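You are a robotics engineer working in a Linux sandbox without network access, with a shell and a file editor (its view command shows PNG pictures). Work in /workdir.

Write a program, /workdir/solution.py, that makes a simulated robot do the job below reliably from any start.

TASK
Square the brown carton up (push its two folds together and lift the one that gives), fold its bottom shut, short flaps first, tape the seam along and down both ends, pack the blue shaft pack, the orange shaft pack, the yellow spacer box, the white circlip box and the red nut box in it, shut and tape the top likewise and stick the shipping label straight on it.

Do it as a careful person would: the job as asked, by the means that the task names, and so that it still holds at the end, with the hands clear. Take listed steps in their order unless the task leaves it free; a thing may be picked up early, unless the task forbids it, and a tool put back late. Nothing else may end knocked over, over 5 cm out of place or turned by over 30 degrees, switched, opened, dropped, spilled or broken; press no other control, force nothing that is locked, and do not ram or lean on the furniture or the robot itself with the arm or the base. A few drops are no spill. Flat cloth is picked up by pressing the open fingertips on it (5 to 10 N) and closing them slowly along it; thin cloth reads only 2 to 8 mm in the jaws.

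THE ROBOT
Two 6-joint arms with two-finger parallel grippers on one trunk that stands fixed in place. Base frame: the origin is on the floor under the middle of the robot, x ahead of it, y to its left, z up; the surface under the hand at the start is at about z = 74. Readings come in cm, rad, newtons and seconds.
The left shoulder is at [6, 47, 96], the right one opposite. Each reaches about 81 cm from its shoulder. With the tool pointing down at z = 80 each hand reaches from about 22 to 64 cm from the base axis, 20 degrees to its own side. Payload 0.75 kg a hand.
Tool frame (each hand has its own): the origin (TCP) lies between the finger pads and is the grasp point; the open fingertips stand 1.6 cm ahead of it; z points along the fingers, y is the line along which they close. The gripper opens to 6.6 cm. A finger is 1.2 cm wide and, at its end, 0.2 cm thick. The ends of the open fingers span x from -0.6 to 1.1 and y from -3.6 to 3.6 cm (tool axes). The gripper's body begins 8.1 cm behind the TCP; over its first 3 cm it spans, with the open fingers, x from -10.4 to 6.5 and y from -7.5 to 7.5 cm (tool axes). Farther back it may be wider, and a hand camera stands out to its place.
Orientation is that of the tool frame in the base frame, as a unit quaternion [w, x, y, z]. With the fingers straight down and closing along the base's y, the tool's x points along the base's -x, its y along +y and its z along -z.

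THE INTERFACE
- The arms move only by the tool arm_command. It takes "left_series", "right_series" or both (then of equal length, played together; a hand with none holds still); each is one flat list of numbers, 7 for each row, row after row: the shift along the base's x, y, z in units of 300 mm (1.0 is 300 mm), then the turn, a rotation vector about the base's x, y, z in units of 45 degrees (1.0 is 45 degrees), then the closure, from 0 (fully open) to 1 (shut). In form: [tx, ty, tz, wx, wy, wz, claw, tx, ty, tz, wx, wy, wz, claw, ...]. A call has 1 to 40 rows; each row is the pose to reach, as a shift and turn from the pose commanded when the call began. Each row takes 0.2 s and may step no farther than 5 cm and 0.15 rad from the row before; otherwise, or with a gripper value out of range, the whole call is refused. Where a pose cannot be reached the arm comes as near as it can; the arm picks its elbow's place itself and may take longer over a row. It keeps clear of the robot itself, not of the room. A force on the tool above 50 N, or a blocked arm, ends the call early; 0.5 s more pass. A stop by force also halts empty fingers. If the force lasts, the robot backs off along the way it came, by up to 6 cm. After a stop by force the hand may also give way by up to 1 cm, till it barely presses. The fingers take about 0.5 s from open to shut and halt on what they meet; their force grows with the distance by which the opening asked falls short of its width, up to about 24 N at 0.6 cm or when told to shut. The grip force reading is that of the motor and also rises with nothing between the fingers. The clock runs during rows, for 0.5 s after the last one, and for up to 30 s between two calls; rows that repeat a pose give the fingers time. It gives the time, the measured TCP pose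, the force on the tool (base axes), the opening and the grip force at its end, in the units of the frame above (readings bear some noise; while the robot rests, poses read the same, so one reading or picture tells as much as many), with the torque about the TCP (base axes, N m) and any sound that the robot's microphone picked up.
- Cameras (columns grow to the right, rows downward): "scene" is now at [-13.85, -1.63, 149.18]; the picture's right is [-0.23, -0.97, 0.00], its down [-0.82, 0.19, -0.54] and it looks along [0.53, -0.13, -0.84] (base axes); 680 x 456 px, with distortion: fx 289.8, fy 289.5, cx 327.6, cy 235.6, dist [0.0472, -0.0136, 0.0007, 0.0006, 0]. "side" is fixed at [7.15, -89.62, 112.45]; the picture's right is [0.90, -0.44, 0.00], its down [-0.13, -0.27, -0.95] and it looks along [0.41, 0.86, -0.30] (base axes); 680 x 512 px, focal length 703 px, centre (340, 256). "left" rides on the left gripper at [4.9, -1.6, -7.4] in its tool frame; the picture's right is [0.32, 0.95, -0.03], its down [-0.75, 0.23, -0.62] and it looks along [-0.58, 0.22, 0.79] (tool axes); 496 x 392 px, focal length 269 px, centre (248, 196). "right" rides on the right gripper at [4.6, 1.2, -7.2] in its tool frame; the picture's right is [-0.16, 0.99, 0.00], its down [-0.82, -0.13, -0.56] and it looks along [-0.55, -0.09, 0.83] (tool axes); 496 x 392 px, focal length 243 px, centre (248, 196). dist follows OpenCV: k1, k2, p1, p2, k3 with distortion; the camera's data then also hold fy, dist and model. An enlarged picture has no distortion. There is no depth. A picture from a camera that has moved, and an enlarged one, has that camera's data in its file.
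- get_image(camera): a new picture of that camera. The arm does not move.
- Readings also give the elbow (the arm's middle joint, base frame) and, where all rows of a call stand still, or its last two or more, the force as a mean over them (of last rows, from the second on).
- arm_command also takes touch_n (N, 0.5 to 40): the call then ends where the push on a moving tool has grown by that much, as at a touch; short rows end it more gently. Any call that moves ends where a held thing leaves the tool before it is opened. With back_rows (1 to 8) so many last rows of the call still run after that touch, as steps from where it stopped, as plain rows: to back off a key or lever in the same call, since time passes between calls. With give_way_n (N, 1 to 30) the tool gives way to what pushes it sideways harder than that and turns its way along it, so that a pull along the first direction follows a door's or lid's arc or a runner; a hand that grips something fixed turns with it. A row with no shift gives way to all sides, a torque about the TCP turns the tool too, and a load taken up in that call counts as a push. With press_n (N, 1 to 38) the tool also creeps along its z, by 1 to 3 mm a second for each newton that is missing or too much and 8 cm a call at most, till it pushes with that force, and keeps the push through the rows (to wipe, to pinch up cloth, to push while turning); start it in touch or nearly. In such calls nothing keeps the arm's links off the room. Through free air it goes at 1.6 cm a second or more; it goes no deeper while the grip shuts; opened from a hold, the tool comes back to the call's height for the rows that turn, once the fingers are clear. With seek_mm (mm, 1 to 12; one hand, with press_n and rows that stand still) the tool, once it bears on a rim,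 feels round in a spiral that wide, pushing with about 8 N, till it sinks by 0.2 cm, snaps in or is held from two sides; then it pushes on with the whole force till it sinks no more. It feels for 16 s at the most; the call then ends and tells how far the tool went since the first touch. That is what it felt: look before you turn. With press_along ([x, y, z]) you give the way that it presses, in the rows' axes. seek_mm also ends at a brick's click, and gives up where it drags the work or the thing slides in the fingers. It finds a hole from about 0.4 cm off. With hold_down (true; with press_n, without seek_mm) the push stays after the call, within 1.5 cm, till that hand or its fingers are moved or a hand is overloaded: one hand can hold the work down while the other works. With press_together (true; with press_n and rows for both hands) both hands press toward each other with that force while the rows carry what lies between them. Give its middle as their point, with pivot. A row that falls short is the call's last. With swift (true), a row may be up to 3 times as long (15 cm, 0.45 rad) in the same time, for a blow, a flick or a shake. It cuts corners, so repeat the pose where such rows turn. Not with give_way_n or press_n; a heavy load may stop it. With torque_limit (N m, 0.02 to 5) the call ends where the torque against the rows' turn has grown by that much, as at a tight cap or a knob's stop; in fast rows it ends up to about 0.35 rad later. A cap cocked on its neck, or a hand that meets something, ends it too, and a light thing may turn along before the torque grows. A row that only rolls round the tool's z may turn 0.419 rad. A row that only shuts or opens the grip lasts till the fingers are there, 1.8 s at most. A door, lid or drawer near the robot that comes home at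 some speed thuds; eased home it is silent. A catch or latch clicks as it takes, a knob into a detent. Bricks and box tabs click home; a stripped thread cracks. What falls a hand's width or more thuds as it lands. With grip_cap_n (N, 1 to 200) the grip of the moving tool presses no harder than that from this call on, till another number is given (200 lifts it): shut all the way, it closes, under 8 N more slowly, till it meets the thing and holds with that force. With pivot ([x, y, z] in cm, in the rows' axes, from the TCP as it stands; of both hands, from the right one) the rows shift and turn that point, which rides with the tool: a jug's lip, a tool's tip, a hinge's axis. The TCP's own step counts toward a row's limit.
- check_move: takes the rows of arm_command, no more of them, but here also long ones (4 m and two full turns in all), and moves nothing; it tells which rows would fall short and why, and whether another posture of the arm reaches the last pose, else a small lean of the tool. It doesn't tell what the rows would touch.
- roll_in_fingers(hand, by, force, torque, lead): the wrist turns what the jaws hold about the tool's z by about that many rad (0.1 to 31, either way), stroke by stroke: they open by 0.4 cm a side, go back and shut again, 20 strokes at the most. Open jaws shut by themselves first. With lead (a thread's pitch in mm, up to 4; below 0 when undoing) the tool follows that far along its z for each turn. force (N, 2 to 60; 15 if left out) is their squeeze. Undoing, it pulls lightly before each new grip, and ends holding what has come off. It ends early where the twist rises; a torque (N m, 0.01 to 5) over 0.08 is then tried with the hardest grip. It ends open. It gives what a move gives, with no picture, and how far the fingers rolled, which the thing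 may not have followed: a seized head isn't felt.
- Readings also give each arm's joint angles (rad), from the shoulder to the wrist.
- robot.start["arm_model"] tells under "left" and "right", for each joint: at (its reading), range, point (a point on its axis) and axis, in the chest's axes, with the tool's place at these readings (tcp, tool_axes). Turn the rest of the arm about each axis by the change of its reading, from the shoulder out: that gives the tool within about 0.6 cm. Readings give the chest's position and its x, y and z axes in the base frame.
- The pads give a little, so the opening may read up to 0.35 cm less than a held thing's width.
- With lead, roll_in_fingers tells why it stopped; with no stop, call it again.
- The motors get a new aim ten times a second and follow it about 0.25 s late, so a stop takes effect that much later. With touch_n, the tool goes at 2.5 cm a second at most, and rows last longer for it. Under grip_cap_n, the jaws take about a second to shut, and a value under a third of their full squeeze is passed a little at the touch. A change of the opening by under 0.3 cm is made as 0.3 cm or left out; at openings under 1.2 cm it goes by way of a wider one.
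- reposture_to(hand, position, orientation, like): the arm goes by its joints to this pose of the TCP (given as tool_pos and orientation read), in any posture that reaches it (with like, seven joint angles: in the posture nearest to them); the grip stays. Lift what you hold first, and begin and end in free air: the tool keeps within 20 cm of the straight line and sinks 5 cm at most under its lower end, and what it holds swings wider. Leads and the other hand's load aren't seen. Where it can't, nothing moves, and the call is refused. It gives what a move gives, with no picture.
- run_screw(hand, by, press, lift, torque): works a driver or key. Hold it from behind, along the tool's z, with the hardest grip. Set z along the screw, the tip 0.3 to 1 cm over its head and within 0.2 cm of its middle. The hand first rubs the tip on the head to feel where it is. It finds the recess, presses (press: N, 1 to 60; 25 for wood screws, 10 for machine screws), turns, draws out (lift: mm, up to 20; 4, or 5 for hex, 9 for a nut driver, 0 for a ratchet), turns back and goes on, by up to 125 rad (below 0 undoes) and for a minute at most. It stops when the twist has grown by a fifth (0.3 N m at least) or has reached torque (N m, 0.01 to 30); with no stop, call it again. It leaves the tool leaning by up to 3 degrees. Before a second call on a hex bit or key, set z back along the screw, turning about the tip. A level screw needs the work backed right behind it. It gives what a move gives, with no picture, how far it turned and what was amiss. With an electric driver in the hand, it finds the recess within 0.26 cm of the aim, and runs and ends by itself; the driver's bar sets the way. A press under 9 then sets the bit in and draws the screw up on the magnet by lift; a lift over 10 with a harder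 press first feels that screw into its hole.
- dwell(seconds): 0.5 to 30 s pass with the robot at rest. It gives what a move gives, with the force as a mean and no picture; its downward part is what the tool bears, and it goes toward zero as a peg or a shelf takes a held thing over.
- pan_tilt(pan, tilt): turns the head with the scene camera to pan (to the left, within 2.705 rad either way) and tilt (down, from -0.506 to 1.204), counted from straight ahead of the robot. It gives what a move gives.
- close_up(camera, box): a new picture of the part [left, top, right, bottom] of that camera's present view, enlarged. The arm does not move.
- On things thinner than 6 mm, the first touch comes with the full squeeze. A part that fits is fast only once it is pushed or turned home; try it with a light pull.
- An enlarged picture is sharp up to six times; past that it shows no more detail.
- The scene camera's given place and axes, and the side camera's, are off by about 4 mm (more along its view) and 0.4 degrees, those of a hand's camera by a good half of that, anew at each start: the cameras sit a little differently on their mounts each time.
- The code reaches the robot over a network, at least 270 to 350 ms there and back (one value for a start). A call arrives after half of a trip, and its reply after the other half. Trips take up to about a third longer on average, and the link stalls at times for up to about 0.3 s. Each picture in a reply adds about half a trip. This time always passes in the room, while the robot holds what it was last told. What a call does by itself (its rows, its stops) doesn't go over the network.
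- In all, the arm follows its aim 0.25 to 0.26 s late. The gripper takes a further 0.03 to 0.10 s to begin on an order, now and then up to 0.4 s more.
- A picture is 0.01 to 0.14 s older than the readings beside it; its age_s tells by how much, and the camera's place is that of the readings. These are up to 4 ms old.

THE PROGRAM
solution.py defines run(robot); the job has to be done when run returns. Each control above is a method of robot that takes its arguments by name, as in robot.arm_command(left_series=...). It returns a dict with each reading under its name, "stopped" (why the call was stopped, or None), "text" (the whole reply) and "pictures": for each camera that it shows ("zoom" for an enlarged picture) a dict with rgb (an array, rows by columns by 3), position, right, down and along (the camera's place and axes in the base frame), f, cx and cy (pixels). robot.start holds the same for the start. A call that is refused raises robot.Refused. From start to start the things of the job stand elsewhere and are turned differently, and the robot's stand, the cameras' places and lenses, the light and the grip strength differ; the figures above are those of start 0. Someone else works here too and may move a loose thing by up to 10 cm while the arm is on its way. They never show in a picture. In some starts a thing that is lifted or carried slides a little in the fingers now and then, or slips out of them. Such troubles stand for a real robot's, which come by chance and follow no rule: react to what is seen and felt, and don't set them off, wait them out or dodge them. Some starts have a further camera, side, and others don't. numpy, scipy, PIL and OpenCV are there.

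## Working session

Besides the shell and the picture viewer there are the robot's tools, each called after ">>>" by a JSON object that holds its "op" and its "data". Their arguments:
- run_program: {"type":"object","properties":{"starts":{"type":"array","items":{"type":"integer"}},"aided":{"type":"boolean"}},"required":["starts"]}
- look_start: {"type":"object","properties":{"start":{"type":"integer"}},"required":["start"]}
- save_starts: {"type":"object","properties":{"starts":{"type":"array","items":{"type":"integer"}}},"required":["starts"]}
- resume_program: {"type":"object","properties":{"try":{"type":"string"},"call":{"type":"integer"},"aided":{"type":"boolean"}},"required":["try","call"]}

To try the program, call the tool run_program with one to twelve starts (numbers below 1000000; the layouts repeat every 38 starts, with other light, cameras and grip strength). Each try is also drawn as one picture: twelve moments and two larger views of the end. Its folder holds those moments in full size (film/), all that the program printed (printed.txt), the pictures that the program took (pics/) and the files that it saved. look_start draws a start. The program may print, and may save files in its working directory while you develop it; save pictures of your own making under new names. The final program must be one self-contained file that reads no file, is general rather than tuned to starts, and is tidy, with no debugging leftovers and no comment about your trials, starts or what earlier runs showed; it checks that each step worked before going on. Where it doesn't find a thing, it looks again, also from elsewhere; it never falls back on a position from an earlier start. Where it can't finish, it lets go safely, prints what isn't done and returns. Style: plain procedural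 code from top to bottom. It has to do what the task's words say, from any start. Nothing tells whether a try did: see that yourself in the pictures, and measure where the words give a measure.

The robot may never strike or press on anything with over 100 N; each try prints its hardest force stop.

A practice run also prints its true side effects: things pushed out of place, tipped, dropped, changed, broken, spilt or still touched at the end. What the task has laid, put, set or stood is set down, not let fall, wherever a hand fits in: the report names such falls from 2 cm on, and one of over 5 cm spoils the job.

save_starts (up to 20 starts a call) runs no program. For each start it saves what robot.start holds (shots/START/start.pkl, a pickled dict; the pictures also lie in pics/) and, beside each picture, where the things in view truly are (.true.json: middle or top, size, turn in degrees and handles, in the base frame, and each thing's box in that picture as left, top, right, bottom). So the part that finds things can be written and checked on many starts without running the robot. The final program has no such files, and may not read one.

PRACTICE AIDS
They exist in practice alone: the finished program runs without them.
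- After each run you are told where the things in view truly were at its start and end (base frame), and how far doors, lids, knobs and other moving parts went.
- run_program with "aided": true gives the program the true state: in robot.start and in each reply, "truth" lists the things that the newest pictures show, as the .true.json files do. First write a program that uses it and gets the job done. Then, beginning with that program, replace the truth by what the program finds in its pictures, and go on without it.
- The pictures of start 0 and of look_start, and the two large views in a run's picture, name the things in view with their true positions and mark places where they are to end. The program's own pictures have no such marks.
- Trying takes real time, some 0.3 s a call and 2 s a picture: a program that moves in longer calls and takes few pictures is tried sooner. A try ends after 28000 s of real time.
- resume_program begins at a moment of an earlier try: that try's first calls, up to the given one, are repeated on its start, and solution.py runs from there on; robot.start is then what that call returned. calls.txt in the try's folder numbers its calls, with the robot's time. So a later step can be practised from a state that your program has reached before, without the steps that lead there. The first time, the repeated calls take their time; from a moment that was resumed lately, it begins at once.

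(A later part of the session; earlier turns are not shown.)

```bash
cd /workdir && cat prog/a_core.py
```

```text
"""Squares a carton up, shuts and tapes its bottom, packs it, shuts and tapes its top, and labels it.

Lengths are in cm, forces in newtons and angles in degrees, but joint angles in rad.
A hand's pose is (point between the fingertips, tool axes as columns, opening).
A carton's axes are u (along it, toward the right arm), w (across it, away from the robot) and Z.
"""
import contextlib
import functools
import heapq
import itertools
import re

import cv2
import numpy as np
from scipy.optimize import least_squares
from scipy.spatial import cKDTree
from scipy.spatial.transform import Rotation

X, Y, Z = np.eye(3)
FLAT = np.array([1.0, 1.0, 0.0])
CUBE = np.array(list(itertools.product((-1.0, 1.0), repeat=3)))
HANDS = ("left", "right")
OTHER = {"left": "right", "right": "left"}
SIDE = {"left": 1.0, "right": -1.0}

link = {}     # the robot and its latest readings
arms = {}     # for each hand: where it was sent, how it is calibrated and what it holds
world = {}    # what has been found out about the workplace
things = {}   # where each thing was last seen, as a block: (middle, axes, half sizes)
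solids = {}   # what the arms keep clear of: name -> list of blocks


class Trouble(Exception):
    """A step did not work out."""


# ------------------------------------------------------------------ geometry

def unit(v):
    return np.asarray(v, float) / np.linalg.norm(v, axis=-1, keepdims=True)


def length(v):
    return np.linalg.norm(v, axis=-1)


def cos_sin(angle):
    return np.cos(np.radians(angle)), np.sin(np.radians(angle))


def matrix_of(rotation_vector):
    return Rotation.from_rotvec(rotation_vector).as_matrix()


def vector_of(rotation_matrix):
    return Rotation.from_matrix(rotation_matrix).as_rotvec()


def turn(axis, angle):
    return matrix_of(unit(axis) * np.radians(angle))


def angle_between(a, b):
    """Angle in rad between two sets of axes."""
    return np.arccos(np.clip(((a * b).sum((-1, -2)) - 1) / 2, -1, 1))


def heading(yaw):
    return np.array([*cos_sin(yaw), 0.0])


def yaw_of(direction):
    return np.degrees(np.arctan2(direction[1], direction[0]))


def corners_of(middle, axes, half):
    return middle + CUBE * half @ axes.T


def shift_between(block, other):
    """How far the corner of a block that moves most is from its place in the other."""
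    return length(corners_of(*block) - corners_of(*other)).max()


def in_frame(frame, tip, fingers, opening):
    """A pose that is given in the own frame of a thing."""
    return frame[0] + frame[1] @ tip, frame[1] @ fingers, opening


def lean(toward, angle):
    """Straight down, swung toward a level direction."""
    c, s = cos_sin(angle)
    return s * unit(toward) - c * Z


def tool(z, x=None, y=None):
    """Tool axes with the fingers along z and with x or y as near as can be to the one given."""
    z = unit(z)
    x = unit(np.cross(y, z) if x is None else x - z * (z @ x))
    return np.column_stack([x, np.cross(z, x), z])


# ------------------------------------------------------------------ the arms' model

UPPER_ARM, FOREARM, ELBOW_KINK = 30.59, 30.0, 0.196
TCP_TO_TIP = np.array([0.25, 0.0, 1.6])
WRIST_TO_TIP = TCP_TO_TIP + 19.97 * Z
FULL_OPENING = 6.6
JOINT_LOW = np.array([-3.054, -1.815, 0.58, -3.054, -1.832, -3.054])
JOINT_HIGH = np.array([3.054, 1.221, 3.0, 3.054, 2.199, 3.054])
JOINT_STIFFNESS = np.array([200.0, 250.0, 420.0, 110.0, 200.0, 20.0])
LOAD_FRICTION = np.array([0, 0.52, 0, 0, 0, 0])
AS_BUILT = np.zeros(11)   # a calibration: six joint offsets, the shoulder's shift and its tilt

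# Balls (x, y, z from the fingertips, radius) that fill a finger and the rest of the hand.
FINGER_BALLS = np.array([[0, 0.2, -0.4, 0.45], [0, 0.6, -2.6, 1.0], [-0.2, 1.1, -5.2, 1.7], [-0.2, 1.2, -7.8, 2.2]])
HAND_BALLS = np.array([[x, y, -11.0, 1.35] for x in (-2.2, 1.8) for y in (-6.2, -4.1, -1.6, 1.6, 4.1, 6.2)] + [[-0.2, y, -11.0, 1.35] for y in (-6.2, 6.2)]
                      + [[4.6, -1.2, -9.6, 1.6], [4.6, 1.2, -9.6, 1.6], [-9.3, 0, -13.2, 3.0], [-4.5, 0, -15.5, 3.0],
                         [0, 0, -14.5, 3.3], [0, 0, -18.0, 3.3], [0, 0, -21.6, 3.5]])
FOREARM_BALLS = np.array([[0.22, 5.0], [0.45, 3.5], [0.65, 3.0], [0.82, 3.0], [1.0, 4.0]])   # share of the way to the elbow, radius


def shoulder(hand):
    return np.array([6.0, 47.0 * SIDE[hand], 96.0])


def joint_turn(axis, angles):
    i, j = (axis + 1) % 3, (axis + 2) % 3
    m = np.zeros(np.shape(angles) + (3, 3))
    m[..., axis, axis] = 1
    m[..., i, i] = m[..., j, j] = np.cos(angles)
    m[..., j, i] = np.sin(angles)
    m[..., i, j] = -m[..., j, i]
    return m


def arm_points(hand, joints, calibration=None):
    """Fingertip point, tool axes, wrist and elbow for one posture or for rows of postures."""
    cal = arms[hand]["calibration"] if calibration is None else calibration
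    q = np.moveaxis(joints + cal[:6], -1, 0)
    waist = matrix_of([cal[9], cal[10], 0]) @ joint_turn(2, -SIDE[hand] * q[0])
    elbow = shoulder(hand) + cal[6:9] + (waist @ joint_turn(1, q[1] + ELBOW_KINK))[..., 2] * UPPER_ARM
    forearm = waist @ joint_turn(1, q[1] + q[2])
    wrist = elbow + forearm[..., 2] * FOREARM
    axes = forearm @ joint_turn(2, -SIDE[hand] * q[3]) @ joint_turn(1, q[4]) @ joint_turn(2, -SIDE[hand] * q[5])
    return wrist + axes @ WRIST_TO_TIP, axes, wrist, elbow


def postures_for(hand, tips, axes):
    """Both wrist postures for each of n poses (n, 2, 6); too far a pose gives a straight elbow."""
    cal, sign = arms[hand]["calibration"], -SIDE[hand]
    base = matrix_of([cal[9], cal[10], 0])
    out = (tips - axes @ WRIST_TO_TIP - shoulder(hand) - cal[6:9]) @ base
    reach = np.clip(length(out), 1.0, UPPER_ARM + FOREARM - 1e-6)
    azimuth, slope = np.arctan2(out[:, 1], out[:, 0]), np.arctan2(length(out[:, :2]), out[:, 2])
    upper = slope - np.arccos((UPPER_ARM ** 2 + reach ** 2 - FOREARM ** 2) / (2 * UPPER_ARM * reach)) - ELBOW_KINK
    fore = slope + np.arccos((FOREARM ** 2 + reach ** 2 - UPPER_ARM ** 2) / (2 * FOREARM * reach))
    m = np.swapaxes(base @ joint_turn(2, azimuth) @ joint_turn(1, fore), 1, 2) @ axes
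    both = [[sign * azimuth, upper, fore - upper, sign * np.arctan2(flip * m[:, 1, 2], flip * m[:, 0, 2]),
             flip * np.arccos(np.clip(m[:, 2, 2], -1, 1)), sign * np.arctan2(flip * m[:, 2, 1], -flip * m[:, 2, 0])]
            for flip in (1, -1)]
    return (np.moveaxis(np.array(both), -1, 0) - cal[:6] + np.pi) % (2 * np.pi) - np.pi


def joint_margin(joints):
    return np.minimum(joints - JOINT_LOW, JOINT_HIGH - joints).min(-1)


def point_rates(hand, joints, offset):
    """A point that rides on the tool, and how far it goes per rad of each joint (n, 3, 6)."""
    tips, axes = arm_points(hand, joints[:, None] + 1e-5 * np.eye(7, 6))[:2]
    points = tips + axes @ offset
    return points[:, 6], np.swapaxes(points[:, :6] - points[:, 6:], 1, 2) / 1e-5


def arm_balls(hand, joints, opening, loaded=True):
    """Middles (n, k, 3) and radii (k) of balls that fill the hand, what it holds and the forearm."""
    tips, axes, wrist, elbow = arm_points(hand, joints)
    balls = np.vstack([FINGER_BALLS, FINGER_BALLS * [1, -1, 1, 1], HAND_BALLS] + [arms[hand]["load"]] * loaded)
    spread = np.outer(np.r_[[0.5] * 4, [-0.5] * 4, np.zeros(len(balls) - 8)], Y)
    on_hand = tips[:, None] + (balls[:, :3] + np.reshape(opening, (-1, 1, 1)) * spread) @ np.swapaxes(axes, 1, 2)
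    on_forearm = wrist[:, None] + FOREARM_BALLS[:, :1] * (elbow - wrist)[:, None]
    return np.concatenate([on_hand, on_forearm], 1), np.r_[balls[:, 3], FOREARM_BALLS[:, 1]]


def gap_to(points, blocks):
    """How far each point is from the nearest of the blocks; below zero inside."""
    if not blocks:
        return np.full(np.shape(points)[:-1], np.inf)
    middles, axes, halves = (np.array(part, float) for part in zip(*blocks))
    beyond = np.abs(np.swapaxes(axes, 1, 2) @ (np.reshape(points, (-1, 3)).T - middles[..., None])) - halves[..., None]
    return (np.sqrt((np.maximum(beyond, 0) ** 2).sum(1)) + np.minimum(beyond.max(1), 0)).min(0).reshape(np.shape(points)[:-1])


def all_but(*names):
    return [block for name in solids if name not in names for block in solids[name]]


def strength_to_spare(hand, tips, axes, weight):
    """How many kg cm more the shoulder could raise."""
    tips = tips - shoulder(hand)
    wrist = tips - axes @ WRIST_TO_TIP
    elbow_out = length(wrist * FLAT) / 2 - wrist[..., 2] * np.sqrt(np.abs((UPPER_ARM / length(wrist)) ** 2 - 0.25))
    return arms[hand]["strength"] - 0.83 * elbow_out - length((0.89 * wrist + (0.36 + 0.136 * weight) * tips) * FLAT)


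def clearance(hand, joints, opening, ignore=()):
    """For each posture, the least gap between the arm and the table, the robot and all solids."""
    points, radii = arm_balls(hand, joints, opening)
    x, y, z = np.moveaxis(points, -1, 0)
    platform = np.hypot(np.maximum(x - 18, 0), np.maximum(z - 83.5, 0))
    turrets = np.hypot(np.maximum(np.hypot(x - 6, np.abs(y) - 47) - 8.7, 0), np.maximum(z - 98, 0))
    gaps = [platform - 1.2, turrets - 1.2, gap_to(points, all_but(*ignore))]
    if "table" not in ignore:
        gaps.append(z - world["table"])
    if OTHER[hand] not in ignore:
        other = arms[OTHER[hand]]
        others, other_radii = arm_balls(OTHER[hand], other["joints"][None], other["opening"])
        squares = (points ** 2).sum(-1)[..., None] + (others[0] ** 2).sum(-1) - 2 * points @ others[0].T
        gaps.append((np.sqrt(np.abs(squares)) - other_radii).min(-1))
    return (np.min(gaps, 0) - radii).min(-1)


def strength_along(hand, joints):
    """The least strength that the shoulder has to spare wherever it rises on a way. Its friction helps it to hold and to lower far more."""
    rising = joints[1:][np.diff(joints[:, 1]) < -0.002]
    return strength_to_spare(hand, *arm_points(hand, rising)[:2], arms[hand]["weight"]).min(initial=99)


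# ------------------------------------------------------------------ talking to the robot

def ask(control, **arguments):
    try:
        reply = getattr(link["robot"], control)(**arguments)
    except link["robot"].Refused as refusal:
        note("REFUSED", control, str(refusal))  # dev
        raise Trouble(str(refusal)) from refusal
    dev_reply(control, reply)  # dev
    if "left_tool_pos" in reply:
        link["readings"] = {key: value for key, value in reply.items() if key.startswith(HANDS)}
    return reply


def reading(hand, name):
    return np.array(link["readings"][f"{hand}_{name}"], float)


def joints_now(hand):
    return np.delete(reading(hand, "joint angles"), 2)


def pose_now(hand):
    return arm_points(hand, joints_now(hand))[:2]


def pose_sent(hand):
    return (*arm_points(hand, arms[hand]["joints"])[:2], arms[hand]["opening"])


def as_command(hand, joints):
    """The TCP pose that the robot has to be told in order to aim its motors at these joint angles."""
    tips, axes = arm_points(hand, joints, AS_BUILT)[:2]
    return tips - axes @ TCP_TO_TIP, axes


def joint_lag(hand, joints, way):
    """How far weight and friction leave each joint from its aim, by the way (-1 to 1) that it last turned."""
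    levers = -point_rates(hand, np.atleast_2d(joints), -15 * Z)[1][:, 2].reshape(joints.shape)
    falling = [3.5, 4.2, 11.6, 5.7, 6.4, 3.3] + levers * [0, 0.86, 0.12, 1.3, 0.6, 0]
    rising = [-3.9, -9.3, -7.7, -4.4, -4.6, -4.3] + levers * [0, 0.27, 0.13, 1.2, 0.5, 0]
    return (falling * (1 - way) + rising * (1 + way)) / 2000


def restate_command(hand):
    """Makes the commanded pose known exactly, as it is not after a stop, and tells whether that worked."""
    arm = arms[hand]
    aim = arm["joints"] - joint_lag(hand, arm["joints"], arm["way"])
    point, axes = as_command(hand, aim)
    try:
        reply = ask("reposture_to", hand=hand, position=point.tolist(), like=np.insert(aim, 2, 0).tolist(),
                    orientation=np.roll(Rotation.from_matrix(axes).as_quat(), 1).tolist())
    except Trouble:
        return False
    arm.update(aim=aim, exact=True)
    if reply["stopped"]:
        for each in HANDS:
            take_stock(each)
    return arm["exact"]


def take_stock(hand):
    """After a stop both arms are told to stay where they are."""
    joints, way = joints_now(hand), np.zeros(6)
    arms[hand].update(joints=joints, way=way, push=np.zeros(3), exact=False, aim=joints - joint_lag(hand, joints, way))


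def between(rows, places):
    """Rows read off at fractional row numbers."""
    low = np.minimum(places.astype(int), len(rows) - 2)
    share = (places - low).reshape((-1,) + (1,) * (rows.ndim - 1))
    return rows[low] * (1 - share) + rows[low + 1] * share


def split_steps(sizes):
    """Fractional row numbers that cut each step into as many parts as its size asks for."""
    return np.concatenate([[0.0]] + [k + np.arange(1, n + 1) / n for k, n in enumerate(sizes.astype(int) + 1)])


def keep_point_straight(hand, joints, places):
    """In-between postures whose first three joints keep the hand's working point on its straight line."""
    offset = arms[hand]["working point"]
    wanted = between(point_rates(hand, joints, offset)[0], places)
    joints = between(joints, places)
    for _ in range(5):
        points, rates = point_rates(hand, joints, offset)
        rates_t = np.swapaxes(rates[..., :3], 1, 2)
        joints[:, :3] += np.linalg.solve(rates_t @ rates[..., :3] + np.eye(3), rates_t @ (wanted - points)[..., None])[..., 0]
    return joints


def motor_rows(hand, joints, openings, push):
    """Rows of: motor aims, joints, ways of turning, push and opening."""
    arm = arms[hand]
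    ways = [arm["way"]]
    for change in np.diff(joints, axis=0):
        ways.append(np.clip(ways[-1] + change / 0.003, -1, 1))
    pushes = np.linspace(arm["push"], arm["push"] if push is None else push, len(joints))
    torques = arm["weight"] * point_rates(hand, joints, arm["weight point"])[1][:, 2] * (1 - LOAD_FRICTION * ways)
    torques += np.einsum("ni,nij->nj", pushes, point_rates(hand, joints, arm["working point"])[1])
    bend = torques / 100 / JOINT_STIFFNESS
    return np.column_stack([joints - joint_lag(hand, joints, np.array(ways)) + bend, joints, ways, pushes, openings])


def as_series(hand, rows):
    """Motor rows as the robot wants them: shifts and turns from the present command, and closures."""
    (point, start), (points, axes) = as_command(hand, arms[hand]["aim"]), as_command(hand, rows[:, :6])
    return np.column_stack([(points - point) / 30, vector_of(axes @ start.T) / (np.pi / 4), np.clip(1 - rows[:, 21] / FULL_OPENING, 0, 1)])


def follow(paths, push=None, **options):
    """Takes the arms along {hand: (rows of joints, openings)}, which begin where they stand.

    push is {hand: force}: what the hand is to exert by the end, and from then on.
    """
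    places = split_steps(np.max([np.abs(np.diff(joints, axis=0)).max(1) for joints, _ in paths.values()], 0) / 0.13)
    rows = {hand: motor_rows(hand, keep_point_straight(hand, joints, places), between(openings, places), (push or {}).get(hand))
            for hand, (joints, openings) in paths.items()}
    sizes = []
    for hand in paths:
        rows[hand][0, :6] = arms[hand]["aim"]
        points, axes = as_command(hand, rows[hand][:, :6])
        sizes += [length(np.diff(points, axis=0)) / 4.6, angle_between(axes[1:], axes[:-1]) / 0.14]
    places = split_steps(np.max(sizes, 0))[1:]
    rows = {hand: between(rows[hand], places) for hand in paths}
    done = 0
    while done < len(places):
        tables = {hand: as_series(hand, rows[hand][done:done + 40]) for hand in paths}
        within_half_turn = np.all([length(table[:, 3:6]) < 3.7 for table in tables.values()], 0)
        count = int(np.append(within_half_turn, False).argmin())
        reply = ask("arm_command", **{f"{hand}_series": tables[hand][:count].ravel().tolist() for hand in paths}, **options)
        stop = reply["stopped"] or " ".join(re.findall(r"\w+ hand out of reach.*", reply["text"]))
        nearest = sum(np.abs(rows[hand][done:done + count, 6:12] - joints_now(hand)).sum(1) for hand in paths).argmin()
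        count = min([count] + [max(int(row), nearest + 1) for row in re.findall(r"in row (\d+)", stop)])
        done += count
        for hand in paths:
            row = rows[hand][done - 1]
            arms[hand].update(aim=row[:6], joints=row[6:12], way=row[12:18], push=row[18:21], opening=row[21])
            dev_moved(hand, row, stop, options)  # dev
        if stop:
            return go_on_after(stop, {hand: rows[hand][done - 1:] for hand in paths}, options)


def go_on_after(stop, rows, options):
    """Takes up the remaining rows after a harmless stop: a wrist hangs in its stretched posture, or a flap has left the fingers.

    After any other, only a hand that had no part in it takes up its push again.
    """
    named, sent = [hand for hand in HANDS if f"{hand} hand" in stop], {hand: dict(arms[hand]) for hand in HANDS}
    if "out of reach" in stop:
        failed = reset = [hand for hand in named if abs(joints_now(hand)[4]) > 0.15 or not restate_command(hand)]
    else:
        failed, reset = [hand for hand in named if "left the tool" not in stop or arms[hand]["holds"]], HANDS
    for hand in reset:
        take_stock(hand)
    if resumed := [hand for hand in reset if not failed or hand not in (*rows, *failed)]:
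        follow({hand: (np.array([arms[hand]["joints"], sent[hand]["joints"]]), np.full(2, sent[hand]["opening"])) for hand in resumed},
               {hand: sent[hand]["push"] for hand in resumed})
    if failed:
        raise Trouble(stop)
    if paths := {hand: (rest[:, 6:12], rest[:, 21]) for hand, rest in rows.items() if len(rest) > 1}:
        follow(paths, {hand: rest[-1, 18:21] for hand, rest in rows.items()}, **options)


# ------------------------------------------------------------------ moving

def waypoints(routes, step=2.0, swing=7.0):
    """Cuts {hand: poses} into equally many short steps: {hand: (points, axes, openings)}."""
    counts = [max(max(length(poses[k + 1][0] - poses[k][0]) / step, np.degrees(angle_between(poses[k + 1][1], poses[k][1])) / swing)
                  for poses in routes.values()) for k in range(len(next(iter(routes.values()))) - 1)]
    places = split_steps(np.array(counts) * 0.999)
    low = np.minimum(places.astype(int), len(counts) - 1)
    cut = {}
    for hand, poses in routes.items():
        points, axes, openings = (np.array(part, float) for part in zip(*poses))
        turns = vector_of(axes[1:] @ np.swapaxes(axes[:-1], 1, 2))
        cut[hand] = (between(points, places), matrix_of(turns[low] * (places - low)[:, None]) @ axes[low], between(openings, places))
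    return cut


def joint_path(hand, points, axes, start=None, slack=6.0):
    """The smoothest rows of joints through the waypoints, or None.

    The wrist may change over to its other posture where that turns the tool off its course by less than slack.
    """
    options = postures_for(hand, points, axes)
    margins = joint_margin(options)
    unfit = np.where(margins < 0.015, np.inf, np.maximum(0.15 - margins, 0))
    if np.isinf(unfit[1:].min(1)).any():
        return None
    before, after = options[:-1, :, None], options[1:, None]
    halfway = arm_points(hand, (before + after) / 2)[1]
    off = np.degrees(angle_between(halfway, axes[:-1, None, None]) + angle_between(halfway, axes[1:, None, None])
                     - angle_between(axes[:-1], axes[1:])[:, None, None]) / 2
    steps = np.where(off > slack, np.inf, np.abs(after - before).sum(-1) + 0.2 * off)
    if start is None:
        total = unfit[0] + 0.2 * np.abs(options[0] - arms[hand]["joints"]).sum(-1)
    else:
        total = np.where(np.arange(2) == np.abs(options[0] - start).sum(-1).argmin(), 0.0, np.inf)
    came_from = []
    for k in range(len(steps)):
        sums = total[:, None] + steps[k]
        came_from.append(sums.argmin(0))
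        total = sums.min(0) + unfit[k + 1]
    if np.isinf(total.min()):
        return None
    choices = [total.argmin()]
    for origin in came_from[::-1]:
        choices.append(origin[choices[-1]])
    joints = options[np.arange(len(options)), choices[::-1]]
    if start is not None:
        joints[0] = start
    return joints


def room_along(hand, poses, ignore=(), slack=6.0):
    """The least gap that the arm would have, to things or to its joints' ends, on straight lines through the poses; -99 if it cannot follow them."""
    points, axes, openings = waypoints({hand: poses + poses[-1:]}, 3.0, 10.0)[hand]
    joints = joint_path(hand, points, axes, slack=slack)
    return -99.0 if joints is None else np.minimum(clearance(hand, joints, openings, ignore), 12 * joint_margin(joints) - 0.5).min()


def most_room(hand, options, route, ignore=(), enough=1.5):
    """The first of the options whose route(*option) leaves the arm enough room, or else the one that leaves most: (room, option)."""
    rooms = []
    for option in options:
        rooms.append((room_along(hand, route(*option), ignore), option))
        if rooms[-1][0] >= enough:
            break
    return max(rooms, key=lambda pair: pair[0])


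def roomiest(hand, options, route, ignore=()):
    room, option = most_room(hand, options, route, ignore)
    note("roomiest", hand, room, option)  # dev
    if room < -1:
        raise Trouble(f"the {hand} hand has no room")
    return option


def move(step=2.0, swing=7.0, hold=0, slack=6.0, push=None, options=None, **goals):
    """Straight moves of one hand or both through lists of poses, step cm and swing degrees to a row at most."""
    routes = {hand: [pose_sent(hand)] + poses for hand, poses in goals.items()}
    longest = max(map(len, routes.values())) + hold
    cut = waypoints({hand: poses + poses[-1:] * (longest - len(poses)) for hand, poses in routes.items()}, step, swing)
    paths = {hand: (joint_path(hand, points, axes, arms[hand]["joints"], slack), openings) for hand, (points, axes, openings) in cut.items()}
    for hand, (joints, _) in paths.items():
        if joints is None:
            dev_unreachable(hand, cut[hand])  # dev
            raise Trouble(f"the {hand} arm does not reach")
    follow(paths, push, **(options or {}))


def shifted(hand, shift, opening=None):
    """The pose that a hand was sent to, shifted."""
    point, axes, present = pose_sent(hand)
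    return point + shift, axes, present if opening is None else opening


def withdraw(hand, far):
    """Moves a hand up and out, by the way that leaves it most room."""
    back = -pose_sent(hand)[1][:, 2]
    ways = [unit(way) for way in (back + Z, Z, back + 0.2 * Z, Z + 0.5 * X, Z + unit(shoulder(hand) - pose_sent(hand)[0]))]
    way = max(ways, key=lambda way: sum(min(room_along(hand, [shifted(hand, gone * way)]), gone / 2) for gone in np.linspace(1, far, 4)))
    move(step=1, **{hand: [shifted(hand, far * way)]})


def set_jaws(opening, hands, squeeze=200):
    rows = 5 if squeeze < 24 else 3
    move(hold=rows, options={"grip_cap_n": squeeze}, **{hand: [shifted(hand, 0, opening)] for hand in hands})


def exert(**pushes):
    """Lets hands that touch something push on it with these forces."""
    move(hold=4, push=pushes, **{hand: [pose_sent(hand)] for hand in pushes})


def joint_line(corners, step):
    corners = np.array(corners)
    return between(corners, split_steps(np.abs(np.diff(corners, axis=0) * [1.5, 1.5, 1.2, 1, 1, 1]).max(1) / step))


def raised(hand, joints, up, back):
    """A posture with the wrist higher and nearer to the shoulder, and the hand turned much as before."""
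    tip, axes, wrist, _ = arm_points(hand, joints)
    options = postures_for(hand, (tip + up * Z - back * unit((wrist - shoulder(hand)) * FLAT))[None], axes[None])[0]
    return np.clip(options[np.abs(options - joints).sum(1).argmin()], JOINT_LOW + 0.05, JOINT_HIGH - 0.05)


def travel_to_posture(hand, goal, opening):
    """Goes through free air to a posture, by way of one or two higher ones where something is in between."""
    arm = arms[hand]
    start, widest = arm["joints"], max(opening, arm["opening"])
    if np.allclose(start, goal, atol=1e-3) and opening == arm["opening"]:
        return
    ends = clearance(hand, np.array([start, goal]), widest)
    if not arm["exact"] and ends[0] > 2.5:
        restate_command(hand)
    chance = np.random.default_rng(0)
    candidates = [[start, goal]]
    for size in np.linspace(6, 30, 150):
        first, second = (raised(hand, end, *chance.uniform([0, -0.3], 1) * size) for end in (start, goal))
        middle = raised(hand, start + (goal - start) * chance.uniform(0, 1, 6), *chance.uniform([0, -0.5], 1) * size)
        candidates += [[start, middle, goal], [start, first, second, goal], [start, first, middle, second, goal]]
    candidates.sort(key=lambda corners: np.abs(np.diff(corners, axis=0)).max(1).sum())

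    def keeps_clear(joints):
        gone = np.r_[0, np.cumsum(np.abs(np.diff(joints, axis=0)).max(1))]
        near_ends = np.minimum(ends[0] + 4 * gone, ends[1] + 4 * (gone[-1] - gone))
        return (clearance(hand, joints, widest) >= np.minimum(wanted, near_ends - dip)).all()

    for wanted, dip, strength in ((2.4, 0.2, 0), (1.2, 0.2, -3), (0.6, 0.9, -5.4)):
        for corners in candidates:
            joints = joint_line(corners, 0.12)
            if keeps_clear(joints) and keeps_clear(joint_line(corners, 0.025)) and (not arm["weight"] or strength_along(hand, joints) > strength):
                gaps, strides = clearance(hand, joints, widest), length(np.diff(arm_points(hand, joints)[0], axis=0))
                joints = between(joints, split_steps(strides / np.maximum(np.minimum(gaps[:-1], gaps[1:]) / 2, 1.5)))
                openings = np.interp(np.arange(len(joints)), [0, min(4, len(joints) - 1)], [arm["opening"], opening])
                follow({hand: (joints, openings)})
                if not arm["exact"] or np.abs(joints_now(hand) - goal).max() > (0.5 if arm["weight"] else 0.07):
                    restate_command(hand)
                return
    note("no way", hand, start, goal, ends)  # dev
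    raise Trouble(f"the {hand} arm finds no free way")


def travel(hand, poses, slack=6.0):
    """Goes through free air to the first pose, in a posture from which the others can be followed."""
    points, axes, _ = waypoints({hand: poses + poses[-1:]}, 3.0, 10.0)[hand]
    joints = joint_path(hand, points, axes, slack=slack)
    if joints is None:
        dev_unreachable(hand, (points, axes))  # dev
        raise Trouble(f"the {hand} arm does not reach")
    travel_to_posture(hand, joints[0], poses[0][2])


def park(hand):
    """Takes an arm out of the scene camera's view of the table."""
    travel_to_posture(hand, np.array([-0.25, -0.5, 1.75, 0.0, 1.3, 0.0]), arms[hand]["opening"])


def let_go_of_load(hand):
    arms[hand].update({"holds": None, "load": np.zeros((0, 4)), "working point": np.zeros(3), "weight point": np.zeros(3), "weight": 0.0})


def wake_up(robot):
    for table in (link, arms, world, things, solids):
        table.clear()
    link.update(robot=robot, readings={key: value for key, value in robot.start.items() if key.startswith(HANDS)})
    world.update({"table": 74.0, "table felt": False, "camera": np.zeros(6), "casts": {}, "packed": {}, "corner angle": 2.0,
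                  "upper flaps": OPEN, "lower flaps": OPEN})
    for hand in HANDS:
        arms[hand] = {"calibration": AS_BUILT, "opening": FULL_OPENING, "strength": 126.0}
        let_go_of_load(hand)
        take_stock(hand)
        restate_command(hand)
    for hand in HANDS:
        park(hand)
```

```bash
cd /workdir && cat prog/i_take.py prog/n_run.py prog/dev.py exp/go.py exp/one.py
```

```text
# ------------------------------------------------------------------ taking things and setting them down

GUN_GRIP, GUN_ROLLER, GUN_HANDLE = np.array([-3.3, -1.7, -1.4]), np.array([14.5, -5.15, 0.0]), 2.4
GUN_SLANT = 38   # leaning so, the fingers lie along enough of the handle to hold it against the roller's push
GUN_SLANTS, GUN_SWIVELS = range(GUN_SLANT, -15, -6), (0, 7, -7)
WEIGHTS = {**dict.fromkeys(PACKS, 5.5), **dict.fromkeys(BOXES, 1.5), GUN: 3.5, LABEL: 0.0}
SQUEEZES = {**dict.fromkeys(PACKS, 20), **dict.fromkeys(BOXES, 12), GUN: 200}


def check_unmoved(hand, name):
    """Looks at a thing from the hand that is about to take it."""
    if not (confirmed(name, look(hand)) or confirmed(name, look_closely(corners_of(*things[name]), 5))):
        raise Trouble(f"the {name} was moved")


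def gripped(hand, name):
    width = GUN_HANDLE if name == GUN else 2 * things[name][2][1]
    return -1.0 < reading(hand, "width") - width < 1.4


def balls_of(blocks):
    """Rows of x, y, z and radius of balls that fill the blocks."""
    return np.array([[*(middle + way * axes[:, 0]), length(half[1:])] for middle, axes, half in blocks
                     for way in np.linspace(-1, 1, int(half[0] / half[1]) + 1) * (half[0] - half[1])])


def note_grip(hand, name, frame):
    """Notes that a hand holds a thing whose middle and axes are now as the frame gives them."""
    (tip, fingers), (middle, axes) = pose_now(hand), frame[:2]
    balls = balls_of(gun_blocks(middle, axes) if name == GUN else [(middle, axes, things[name][2])])
    balls[:, :3] = (balls[:, :3] - tip) @ fingers
    arms[hand].update({"holds": name, "grip": ((tip - middle) @ axes, axes.T @ fingers), "load": balls, "weight": WEIGHTS[name],
                       "weight point": (middle - tip) @ fingers, "working point": (middle + axes @ GUN_ROLLER * (name == GUN) - tip) @ fingers})
    solids.pop(name, None)


def close_on(hand, name):
    """Shuts the jaws on a thing, which squares itself up between them."""
    if pose_now(hand)[0][2] > pose_sent(hand)[0][2] + 0.8:
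        raise Trouble(f"the fingers do not get round the {name}")
    set_jaws(0, [hand], SQUEEZES[name])
    show("grip " + name, [hand])  # dev
    if not gripped(hand, name):
        raise Trouble(f"the {name} is not in the jaws")
    (tip, fingers), (middle, axes, half) = pose_now(hand), things[name]
    squared = matrix_of(np.cross(axes[:, 1], fingers[:, 1]) * np.sign(axes[:, 1] @ fingers[:, 1])) @ axes
    offset = (tip - middle) @ axes * [1, 0, 1] + GUN_GRIP * Y * (name == GUN)
    note_grip(hand, name, (tip - squared @ offset, squared))
    things[name] = middle + (tip - squared @ offset - middle) * FLAT, turn(Z, yaw_of(squared[:, 0])), half


def grasp(hand, name, route):
    """Grips a thing. route() gives the poses that lead to the grip, from where the thing was last seen."""
    travel(hand, route())
    check_unmoved(hand, name)
    move(**{hand: route()[1:2]})
    dev_near(hand, name)  # dev
    move(step=0.7, hold=1, **{hand: route()[2:]})
    close_on(hand, name)


def take(hand, name, route):
    """Grips a thing and lifts it."""
    grasp(hand, name, route)
    move(step=0.5, hold=2, **{hand: [shifted(hand, 2 * Z)]})
    show("trial", [hand]); note("strength", strength_to_spare(hand, *pose_now(hand), WEIGHTS[name]), arms[hand]["strength"])  # dev
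    if pose_now(hand)[0][2] < pose_sent(hand)[0][2] - 1.2:
        arms[hand]["strength"] -= 6 + min(strength_to_spare(hand, *pose_now(hand), WEIGHTS[name]), 6)
        move(step=0.5, **{hand: [shifted(hand, -2 * Z)]})
        raise Trouble(f"the {name} is too heavy at this reach")
    move(step=0.8, **{hand: [shifted(hand, (8 if name == GUN else 3) * Z)]})
    show("lifted", [hand])  # dev
    if not gripped(hand, name):
        raise Trouble(f"the {name} has slipped out")


def holding_at(hand, frame):
    """The pose that brings what a hand holds to this middle and these axes."""
    return in_frame(frame, *arms[hand]["grip"], arms[hand]["opening"])


def carried_frame(hand):
    (tip, fingers), (offset, grip) = pose_now(hand), arms[hand]["grip"]
    return tip - fingers @ grip.T @ offset, fingers @ grip.T


def see_in_hand(hand):
    """Corrects the noted grip by a picture, since a thing may slide or swing between the pads."""
    name, (middle, axes), grip = arms[hand]["holds"], carried_frame(hand), arms[hand]["grip"][0]
    if not gripped(hand, name):
        raise Trouble(f"the {name} has slipped out")

    def block(numbers):
        turned = axes @ matrix_of(np.radians(numbers[3:]))
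        return middle + axes @ (grip + numbers[:3]) - turned @ grip, turned, things[name][2]

    def shape(numbers):
        return looks_of(name, block(numbers))[0]

    guesses = [np.array([0, 0, 0, 0, swing, 0]) for swing in (0, 6, -6, 12, -12, 18, -18, 25, -25, 33, -33)]
    view = look_closely(np.vstack(shape(guesses[0])), 5)
    hidden = hidden_part(view, as_parts(solids[CARTON]) if middle[2] < things[CARTON][0][2] + 5 else ())
    numbers, agreement, seen = best_fit(view, name.split()[0], hidden, shape, guesses, [0.5, 0.1, 0.4, 2, 8, 4 if name == GUN else 0.5])
    dev_view("held", view, parts=shape(numbers)); note("in hand", name, numbers, agreement, seen, dev_off(name, block(numbers)))  # dev
    if agreement > 0.65 and seen > 0.25:
        note_grip(hand, name, block(numbers))


def put_down(hand, block):
    """Sets what a hand holds on the table, to lie like this block."""
    route = [holding_at(hand, (block[0] + up * Z, block[1])) for up in (10 if arms[hand]["holds"] == GUN else 5, 3, 0)]
    travel(hand, route)
    move(step=1, **{hand: route[1:2]})
    move(step=0.5, hold=1, **{hand: route[2:]})
    leave(hand, block)


def leave(hand, block):
    note_place(arms[hand]["holds"], block)
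    release(hand, FULL_OPENING)
    withdraw(hand, 7)


def release(hand, opening):
    let_go_of_load(hand)
    move(hold=1, **{hand: [pose_sent(hand)]})
    set_jaws(opening, [hand])
# ------------------------------------------------------------------ the job

def back_away(hand):
    """Draws a hand back from what it is near, as far as that goes on a straight line."""
    with contextlib.suppress(Trouble):
        for _ in range(4):
            if clearance(hand, arms[hand]["joints"][None], arms[hand]["opening"])[0] < 2.5:
                withdraw(hand, 5)


def free_hand(hand):
    """Puts back what a hand still holds, lets go of the rest and parks the arm."""
    name = arms[hand]["holds"]
    if name and gripped(hand, name) and carried_frame(hand)[0][2] > things[name][0][2] + 1:
        back_away(hand)
        put_down(hand, things[name])
    else:
        release(hand, min(float(reading(hand, "width")) + 2.5, FULL_OPENING))
        if name:
            note_place(name, things[name])
    back_away(hand)
    park(hand)


def free_hands():
    """Brings both hands clear after a step has gone wrong."""
    for action in [lambda: exert(left=0 * Z, right=0 * Z)] + [functools.partial(free_hand, hand) for hand in HANDS[::-1] * 2]:
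        try:
            action()
        except Trouble as trouble:
            note("RECOVERY", str(trouble))  # dev
            print(f"While clearing the hands: {trouble}.")


def run(robot):
    wake_up(robot)
    steps = [("finding the things", survey),
             ("making room", make_room),
             ("squaring the carton up", square_up),
             ("standing it on its top", lambda: carry_by_flaps(world["packing place"])),
             ("laying the tape gun ready", lambda: slide_gun([GUN_SLANT])),
             ("bringing the carton to the taping place", lambda: carry_by_flaps(world["taping place"])),
             ("shutting and taping its bottom", seal),
             ("bringing it to the packing place", lambda: carry_by_ends(world["packing place"])),
             ("turning it over", lambda: carry_by_ends(world["packing place"], 1)),
             ("spreading its flaps", splay_flaps),
             *[(f"packing the {name}", functools.partial(pack, name)) for name in PACKS + BOXES],
             ("bringing it back to the taping place", lambda: carry_by_flaps(world["taping place"], 0.5, 7)),
             ("shutting and taping its top", seal),
             ("putting the tape gun back", put_gun_back),
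             ("sticking the label on", stick_label)]
    failures = 0
    steps = dev_steps(steps)  # dev
    while steps and failures < 5:
        try:
            steps[0][1]()
            steps, failures = steps[1:], 0
            DEV["left"] = len(steps); ckpt(steps[0][0] if steps else "DONE")  # dev
        except Trouble as trouble:
            dev_trouble(trouble)  # dev
            print(f"Trouble in {steps[0][0]}: {trouble}.")
            failures += 1
            free_hands()
    if steps:
        print("Not done: " + ", ".join(title for title, _ in steps) + ".")


# ---- dev only
import pickle, base64, json, builtins, time, traceback, zlib
np.set_printoptions(precision=2, suppress=True, linewidth=220)
DEV = {'n': 0, 'truth': {}, 'clock': 0}
_log = open('log.txt', 'w'); _jl = open('joints.txt', 'w')
def _f(a):
    if isinstance(a, (float, np.floating)): return f'{a:.2f}'
    if isinstance(a, dict): return '{' + ' '.join(f'{k}:{_f(v)}' for k, v in a.items()) + '}'
    if isinstance(a, (list, tuple)): return '(' + ' '.join(_f(v) for v in a) + ')'
    return str(a)
def note(*a): builtins.print(DEV['n'], *map(_f, a), file=_log, flush=True)
def dev_reply(control, r):
    DEV['n'] += 1; DEV['clock'] = r.get('clock', DEV['clock'])
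    link['sounds'] = link.get('sounds', '') + ' '.join(re.findall(r'heard.*', r['text']))
    for t in r.get('truth') or []: DEV['truth'][t['name']] = dict(t, n=DEV['n'])
    if control not in ('get_image', 'close_up', 'pan_tilt'):
        extra = [l[:170] for l in r['text'].split('\n') if l and not l.startswith(('clock', 'left_', 'right_', 'chest', 'head', 'left joints', 'right joints', 'stops so far'))]
        if extra: note('!', extra)
def dev_moved(hand, row, stop, options):
    builtins.print(json.dumps([DEV['n'], hand, list(row), list(joints_now(hand)), list(reading(hand, 'wrist_force')), bool(stop), bool(arms[hand]['exact']), bool(arms[hand]['holds'])]), file=_jl, flush=True)
    if np.abs(joints_now(hand) - row[6:12]).max() > 0.3 and not stop: note('OFF POSTURE', hand, joints_now(hand), row[6:12])
def dev_unreachable(hand, cut):
    o = postures_for(hand, cut[0], cut[1]); m = joint_margin(o); k = m.max(1).argmin()
    note('UNREACHABLE', hand, 'now', arms[hand]['joints'], 'worst', k, len(o), cut[0][k], o[k, 0], o[k, 1], 'first', o[0, 0], 'last', o[-1, 0])
def dev_state(): return dict(arms=arms, world=world, solids=solids, things=things, DEV=DEV, link={k: v for k, v in link.items() if k != 'robot'})
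def ckpt(name=''):
    pickle.dump(dev_state(), open(f"state_{DEV['n']}.pkl", 'wb')); note('CKPT', name, 't', DEV['clock'], 'cpu', time.process_time())
def dev_resume(robot):
    s = pickle.loads(zlib.decompress(base64.b64decode(STATE)))
    for k, v in s.items(): globals()[k].update(v)
    link['robot'] = robot
    for h in HANDS:
        if 'weight' not in arms[h]: let_go_of_load(h)
        arms[h]['strength'] = 126.0 if arms[h].get('strength', 117) == 117 else arms[h]['strength']
    world.setdefault('packed', {}); world.setdefault('corner angle', 2.0)
    if 'mat' not in world: note_table(np.array([42.1, -8.5, world['table']]), turn(Z, -94.6))
    globals()['wake_up'] = lambda robot: None
    if not things:
        old = dict(solids); solids.clear()
        for n, b in old.items():
            if n != 'feeder': note_place(n, b)
def dev_view(tag, view, **more):
    v = dict(view); v['rgb'] = cv2.imencode('.png', view['rgb'])[1]
    pickle.dump(dict(tag=tag, view={k: x for k, x in v.items() if k == 'rgb' or np.size(x) < 50}, **dev_state(), **more), open(f"view_{DEV['n']:04d}_{tag}.pkl", 'wb'))
def show(tag='', hands=HANDS):
    for h in hands:
        p, R = pose_now(h); pc, Rc, _ = pose_sent(h)
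        note(tag, h[0], 'p', p, 'dp', p - pc, 'dR', np.degrees(vector_of(R @ Rc.T)).round(1), 'F', reading(h, 'wrist_force'), 'w', reading(h, 'width'))
def angles(tag=''):
    T = DEV['truth']; c = T.get('brown carton')
    if c: note(tag, 'carton', c['centre'], c['yaw'], c['tilt'], '' if c['n'] == DEV['n'] else '(old)', {k[13:].replace(' flap', '').replace('bottom', 'B').replace('top', 'T').replace(' ', ''): str(t['now']) for k, t in sorted(T.items()) if 'now' in t and t['n'] == DEV['n'] and min(abs(t['now']), abs(t['now'] - 90)) > 1.5})
def dev_main(robot, job):
    try:
        if STATE: dev_resume(robot)
        for t in robot.start.get('truth') or []: DEV['truth'][t['name']] = dict(t, n=DEV['n'])
        job(robot)
    except Exception as e:
        note('CRASH', type(e).__name__, str(e)[:250], [f'{f.name}:{f.lineno}' for f in traceback.extract_tb(e.__traceback__)][1:])
        if 'Rb' in str(type(robot)): raise
    ckpt('end')
def dev_spotted(name, view, fit):
    t = DEV['truth'].get(name.replace('white ship', 'ship')); m, ax, half = things[name]; e = ''
    if t and t['n'] == DEV['n']:
        c = np.array(t['centre']) + (8 * heading(t['yaw']) + 0.3 * Z if name == CARTON else 0); d = m - c
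        e = ('err', d - DEV.get('gauge', 0), round((yaw_of(ax[:, 0]) - t['yaw'] + 45) % 90 - 45, 1))
        if name == CARTON and world['table felt'] and 'gauge' not in DEV: DEV['gauge'] = d
    if world['table felt']: note('spotted', name, view['camera'], fit[0], fit[1], m, round(yaw_of(ax[:, 0]), 1), *e)
def dev_gun(tag):
    look_closely(corners_of(*things[CARTON]), 25); g = DEV['truth'].get(GUN); snd = (link['sounds'].count('rip'), 'snap' * link['sounds'].count('snap'))
    M, B, _ = things[CARTON]; p, R = pose_now('right'); pc, Rc, _ = pose_sent('right'); w = arms['right']['working point']; c = DEV['truth'][CARTON]
    c = np.array(c['centre']) + DEV['gauge'] + 8.2 * heading(c['yaw'] + 90); r = ''
    if g and g['n'] == DEV['n']:
        C = np.array(g['centre']); d = unit(np.array(g['handles'][0]) - C); m, ax = carried_frame('right')
        z = unit(ax[:, 2] - d * (ax[:, 2] @ d)); a = -turn(z, -10.4) @ d; r = (C + 14.5 * a - 5.15 * np.cross(z, a) + DEV['gauge'] - M) @ B
    note(tag, 'true', r, 'model', (p + R @ w - M) @ B, 'sent', (pc + Rc @ w - M) @ B, 'w', reading('right', 'width'), 'carton', (c - M) @ B, *snd)
def dev_off(name, block):
    t = DEV['truth'].get(name.replace('white ship', 'ship'))
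    return ('off', (block[0] - t['centre'] - DEV['gauge']) @ block[1]) if t and t['n'] == DEV['n'] else ''
def dev_inside(hand):
    dev_view('inside', look(hand)); M, B, _ = things[CARTON]
    note('inside', [(n.split()[0], (t['centre'] + DEV['gauge'] - M) @ B, t['yaw'], t.get('tilt')) for n in PACKS + BOXES + ('shipping label',) for t in [DEV['truth'].get(n)] if t and t['n'] == DEV['n'] and length(t['centre'] - M) < 16])
def dev_steps(steps): return steps[len(steps) - DEV.get('left', len(steps)):]
def dev_trouble(e):
    note('TROUBLE', str(e)[:250], [f'{f.name}:{f.lineno}' for f in traceback.extract_tb(e.__traceback__)][1:]); ckpt('trouble')
    DEV['troubles'] = DEV.get('troubles', 0) + 1
    if 'Rb' in str(type(link['robot'])) or DEV['troubles'] > DEV.get('allow', 7): raise e
    dev_view('trouble', look_closely(np.array([45, 0, 78]), 32))
def dev_label(tag):
    p = pose_now('left')[0] if tag != 'stuck' else things[CARTON][0]
    dev_view('label', look_closely(p, 14)); t = DEV['truth'].get('shipping label'); M, B, _ = things[CARTON]
    if t and t['n'] == DEV['n']: note('label', tag, (t['centre'] + DEV['gauge'] - M) @ B, t['yaw'], t['tilt'], t['foot_top_z'] - M[2], 'carton', yaw_of(B[:, 0]))
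def dev_near(hand, name):
    old = things[name]; note('NEAR', name, confirmed(name, look(hand)), (things[name][0] - old[0]) @ old[1]); note_place(name, old)
def job(robot):
    DEV['allow']=DEV.get('troubles',0)+3
    whole(robot)
def job(robot):
    DEV['allow']=DEV.get('troubles',0)+1
    global dev_steps
    old=dev_steps
    def dev_steps(steps):
        s=old(steps); return s[:1]+[(t,lambda: 1/0) for t,_ in s[1:]]
    whole(robot)
```

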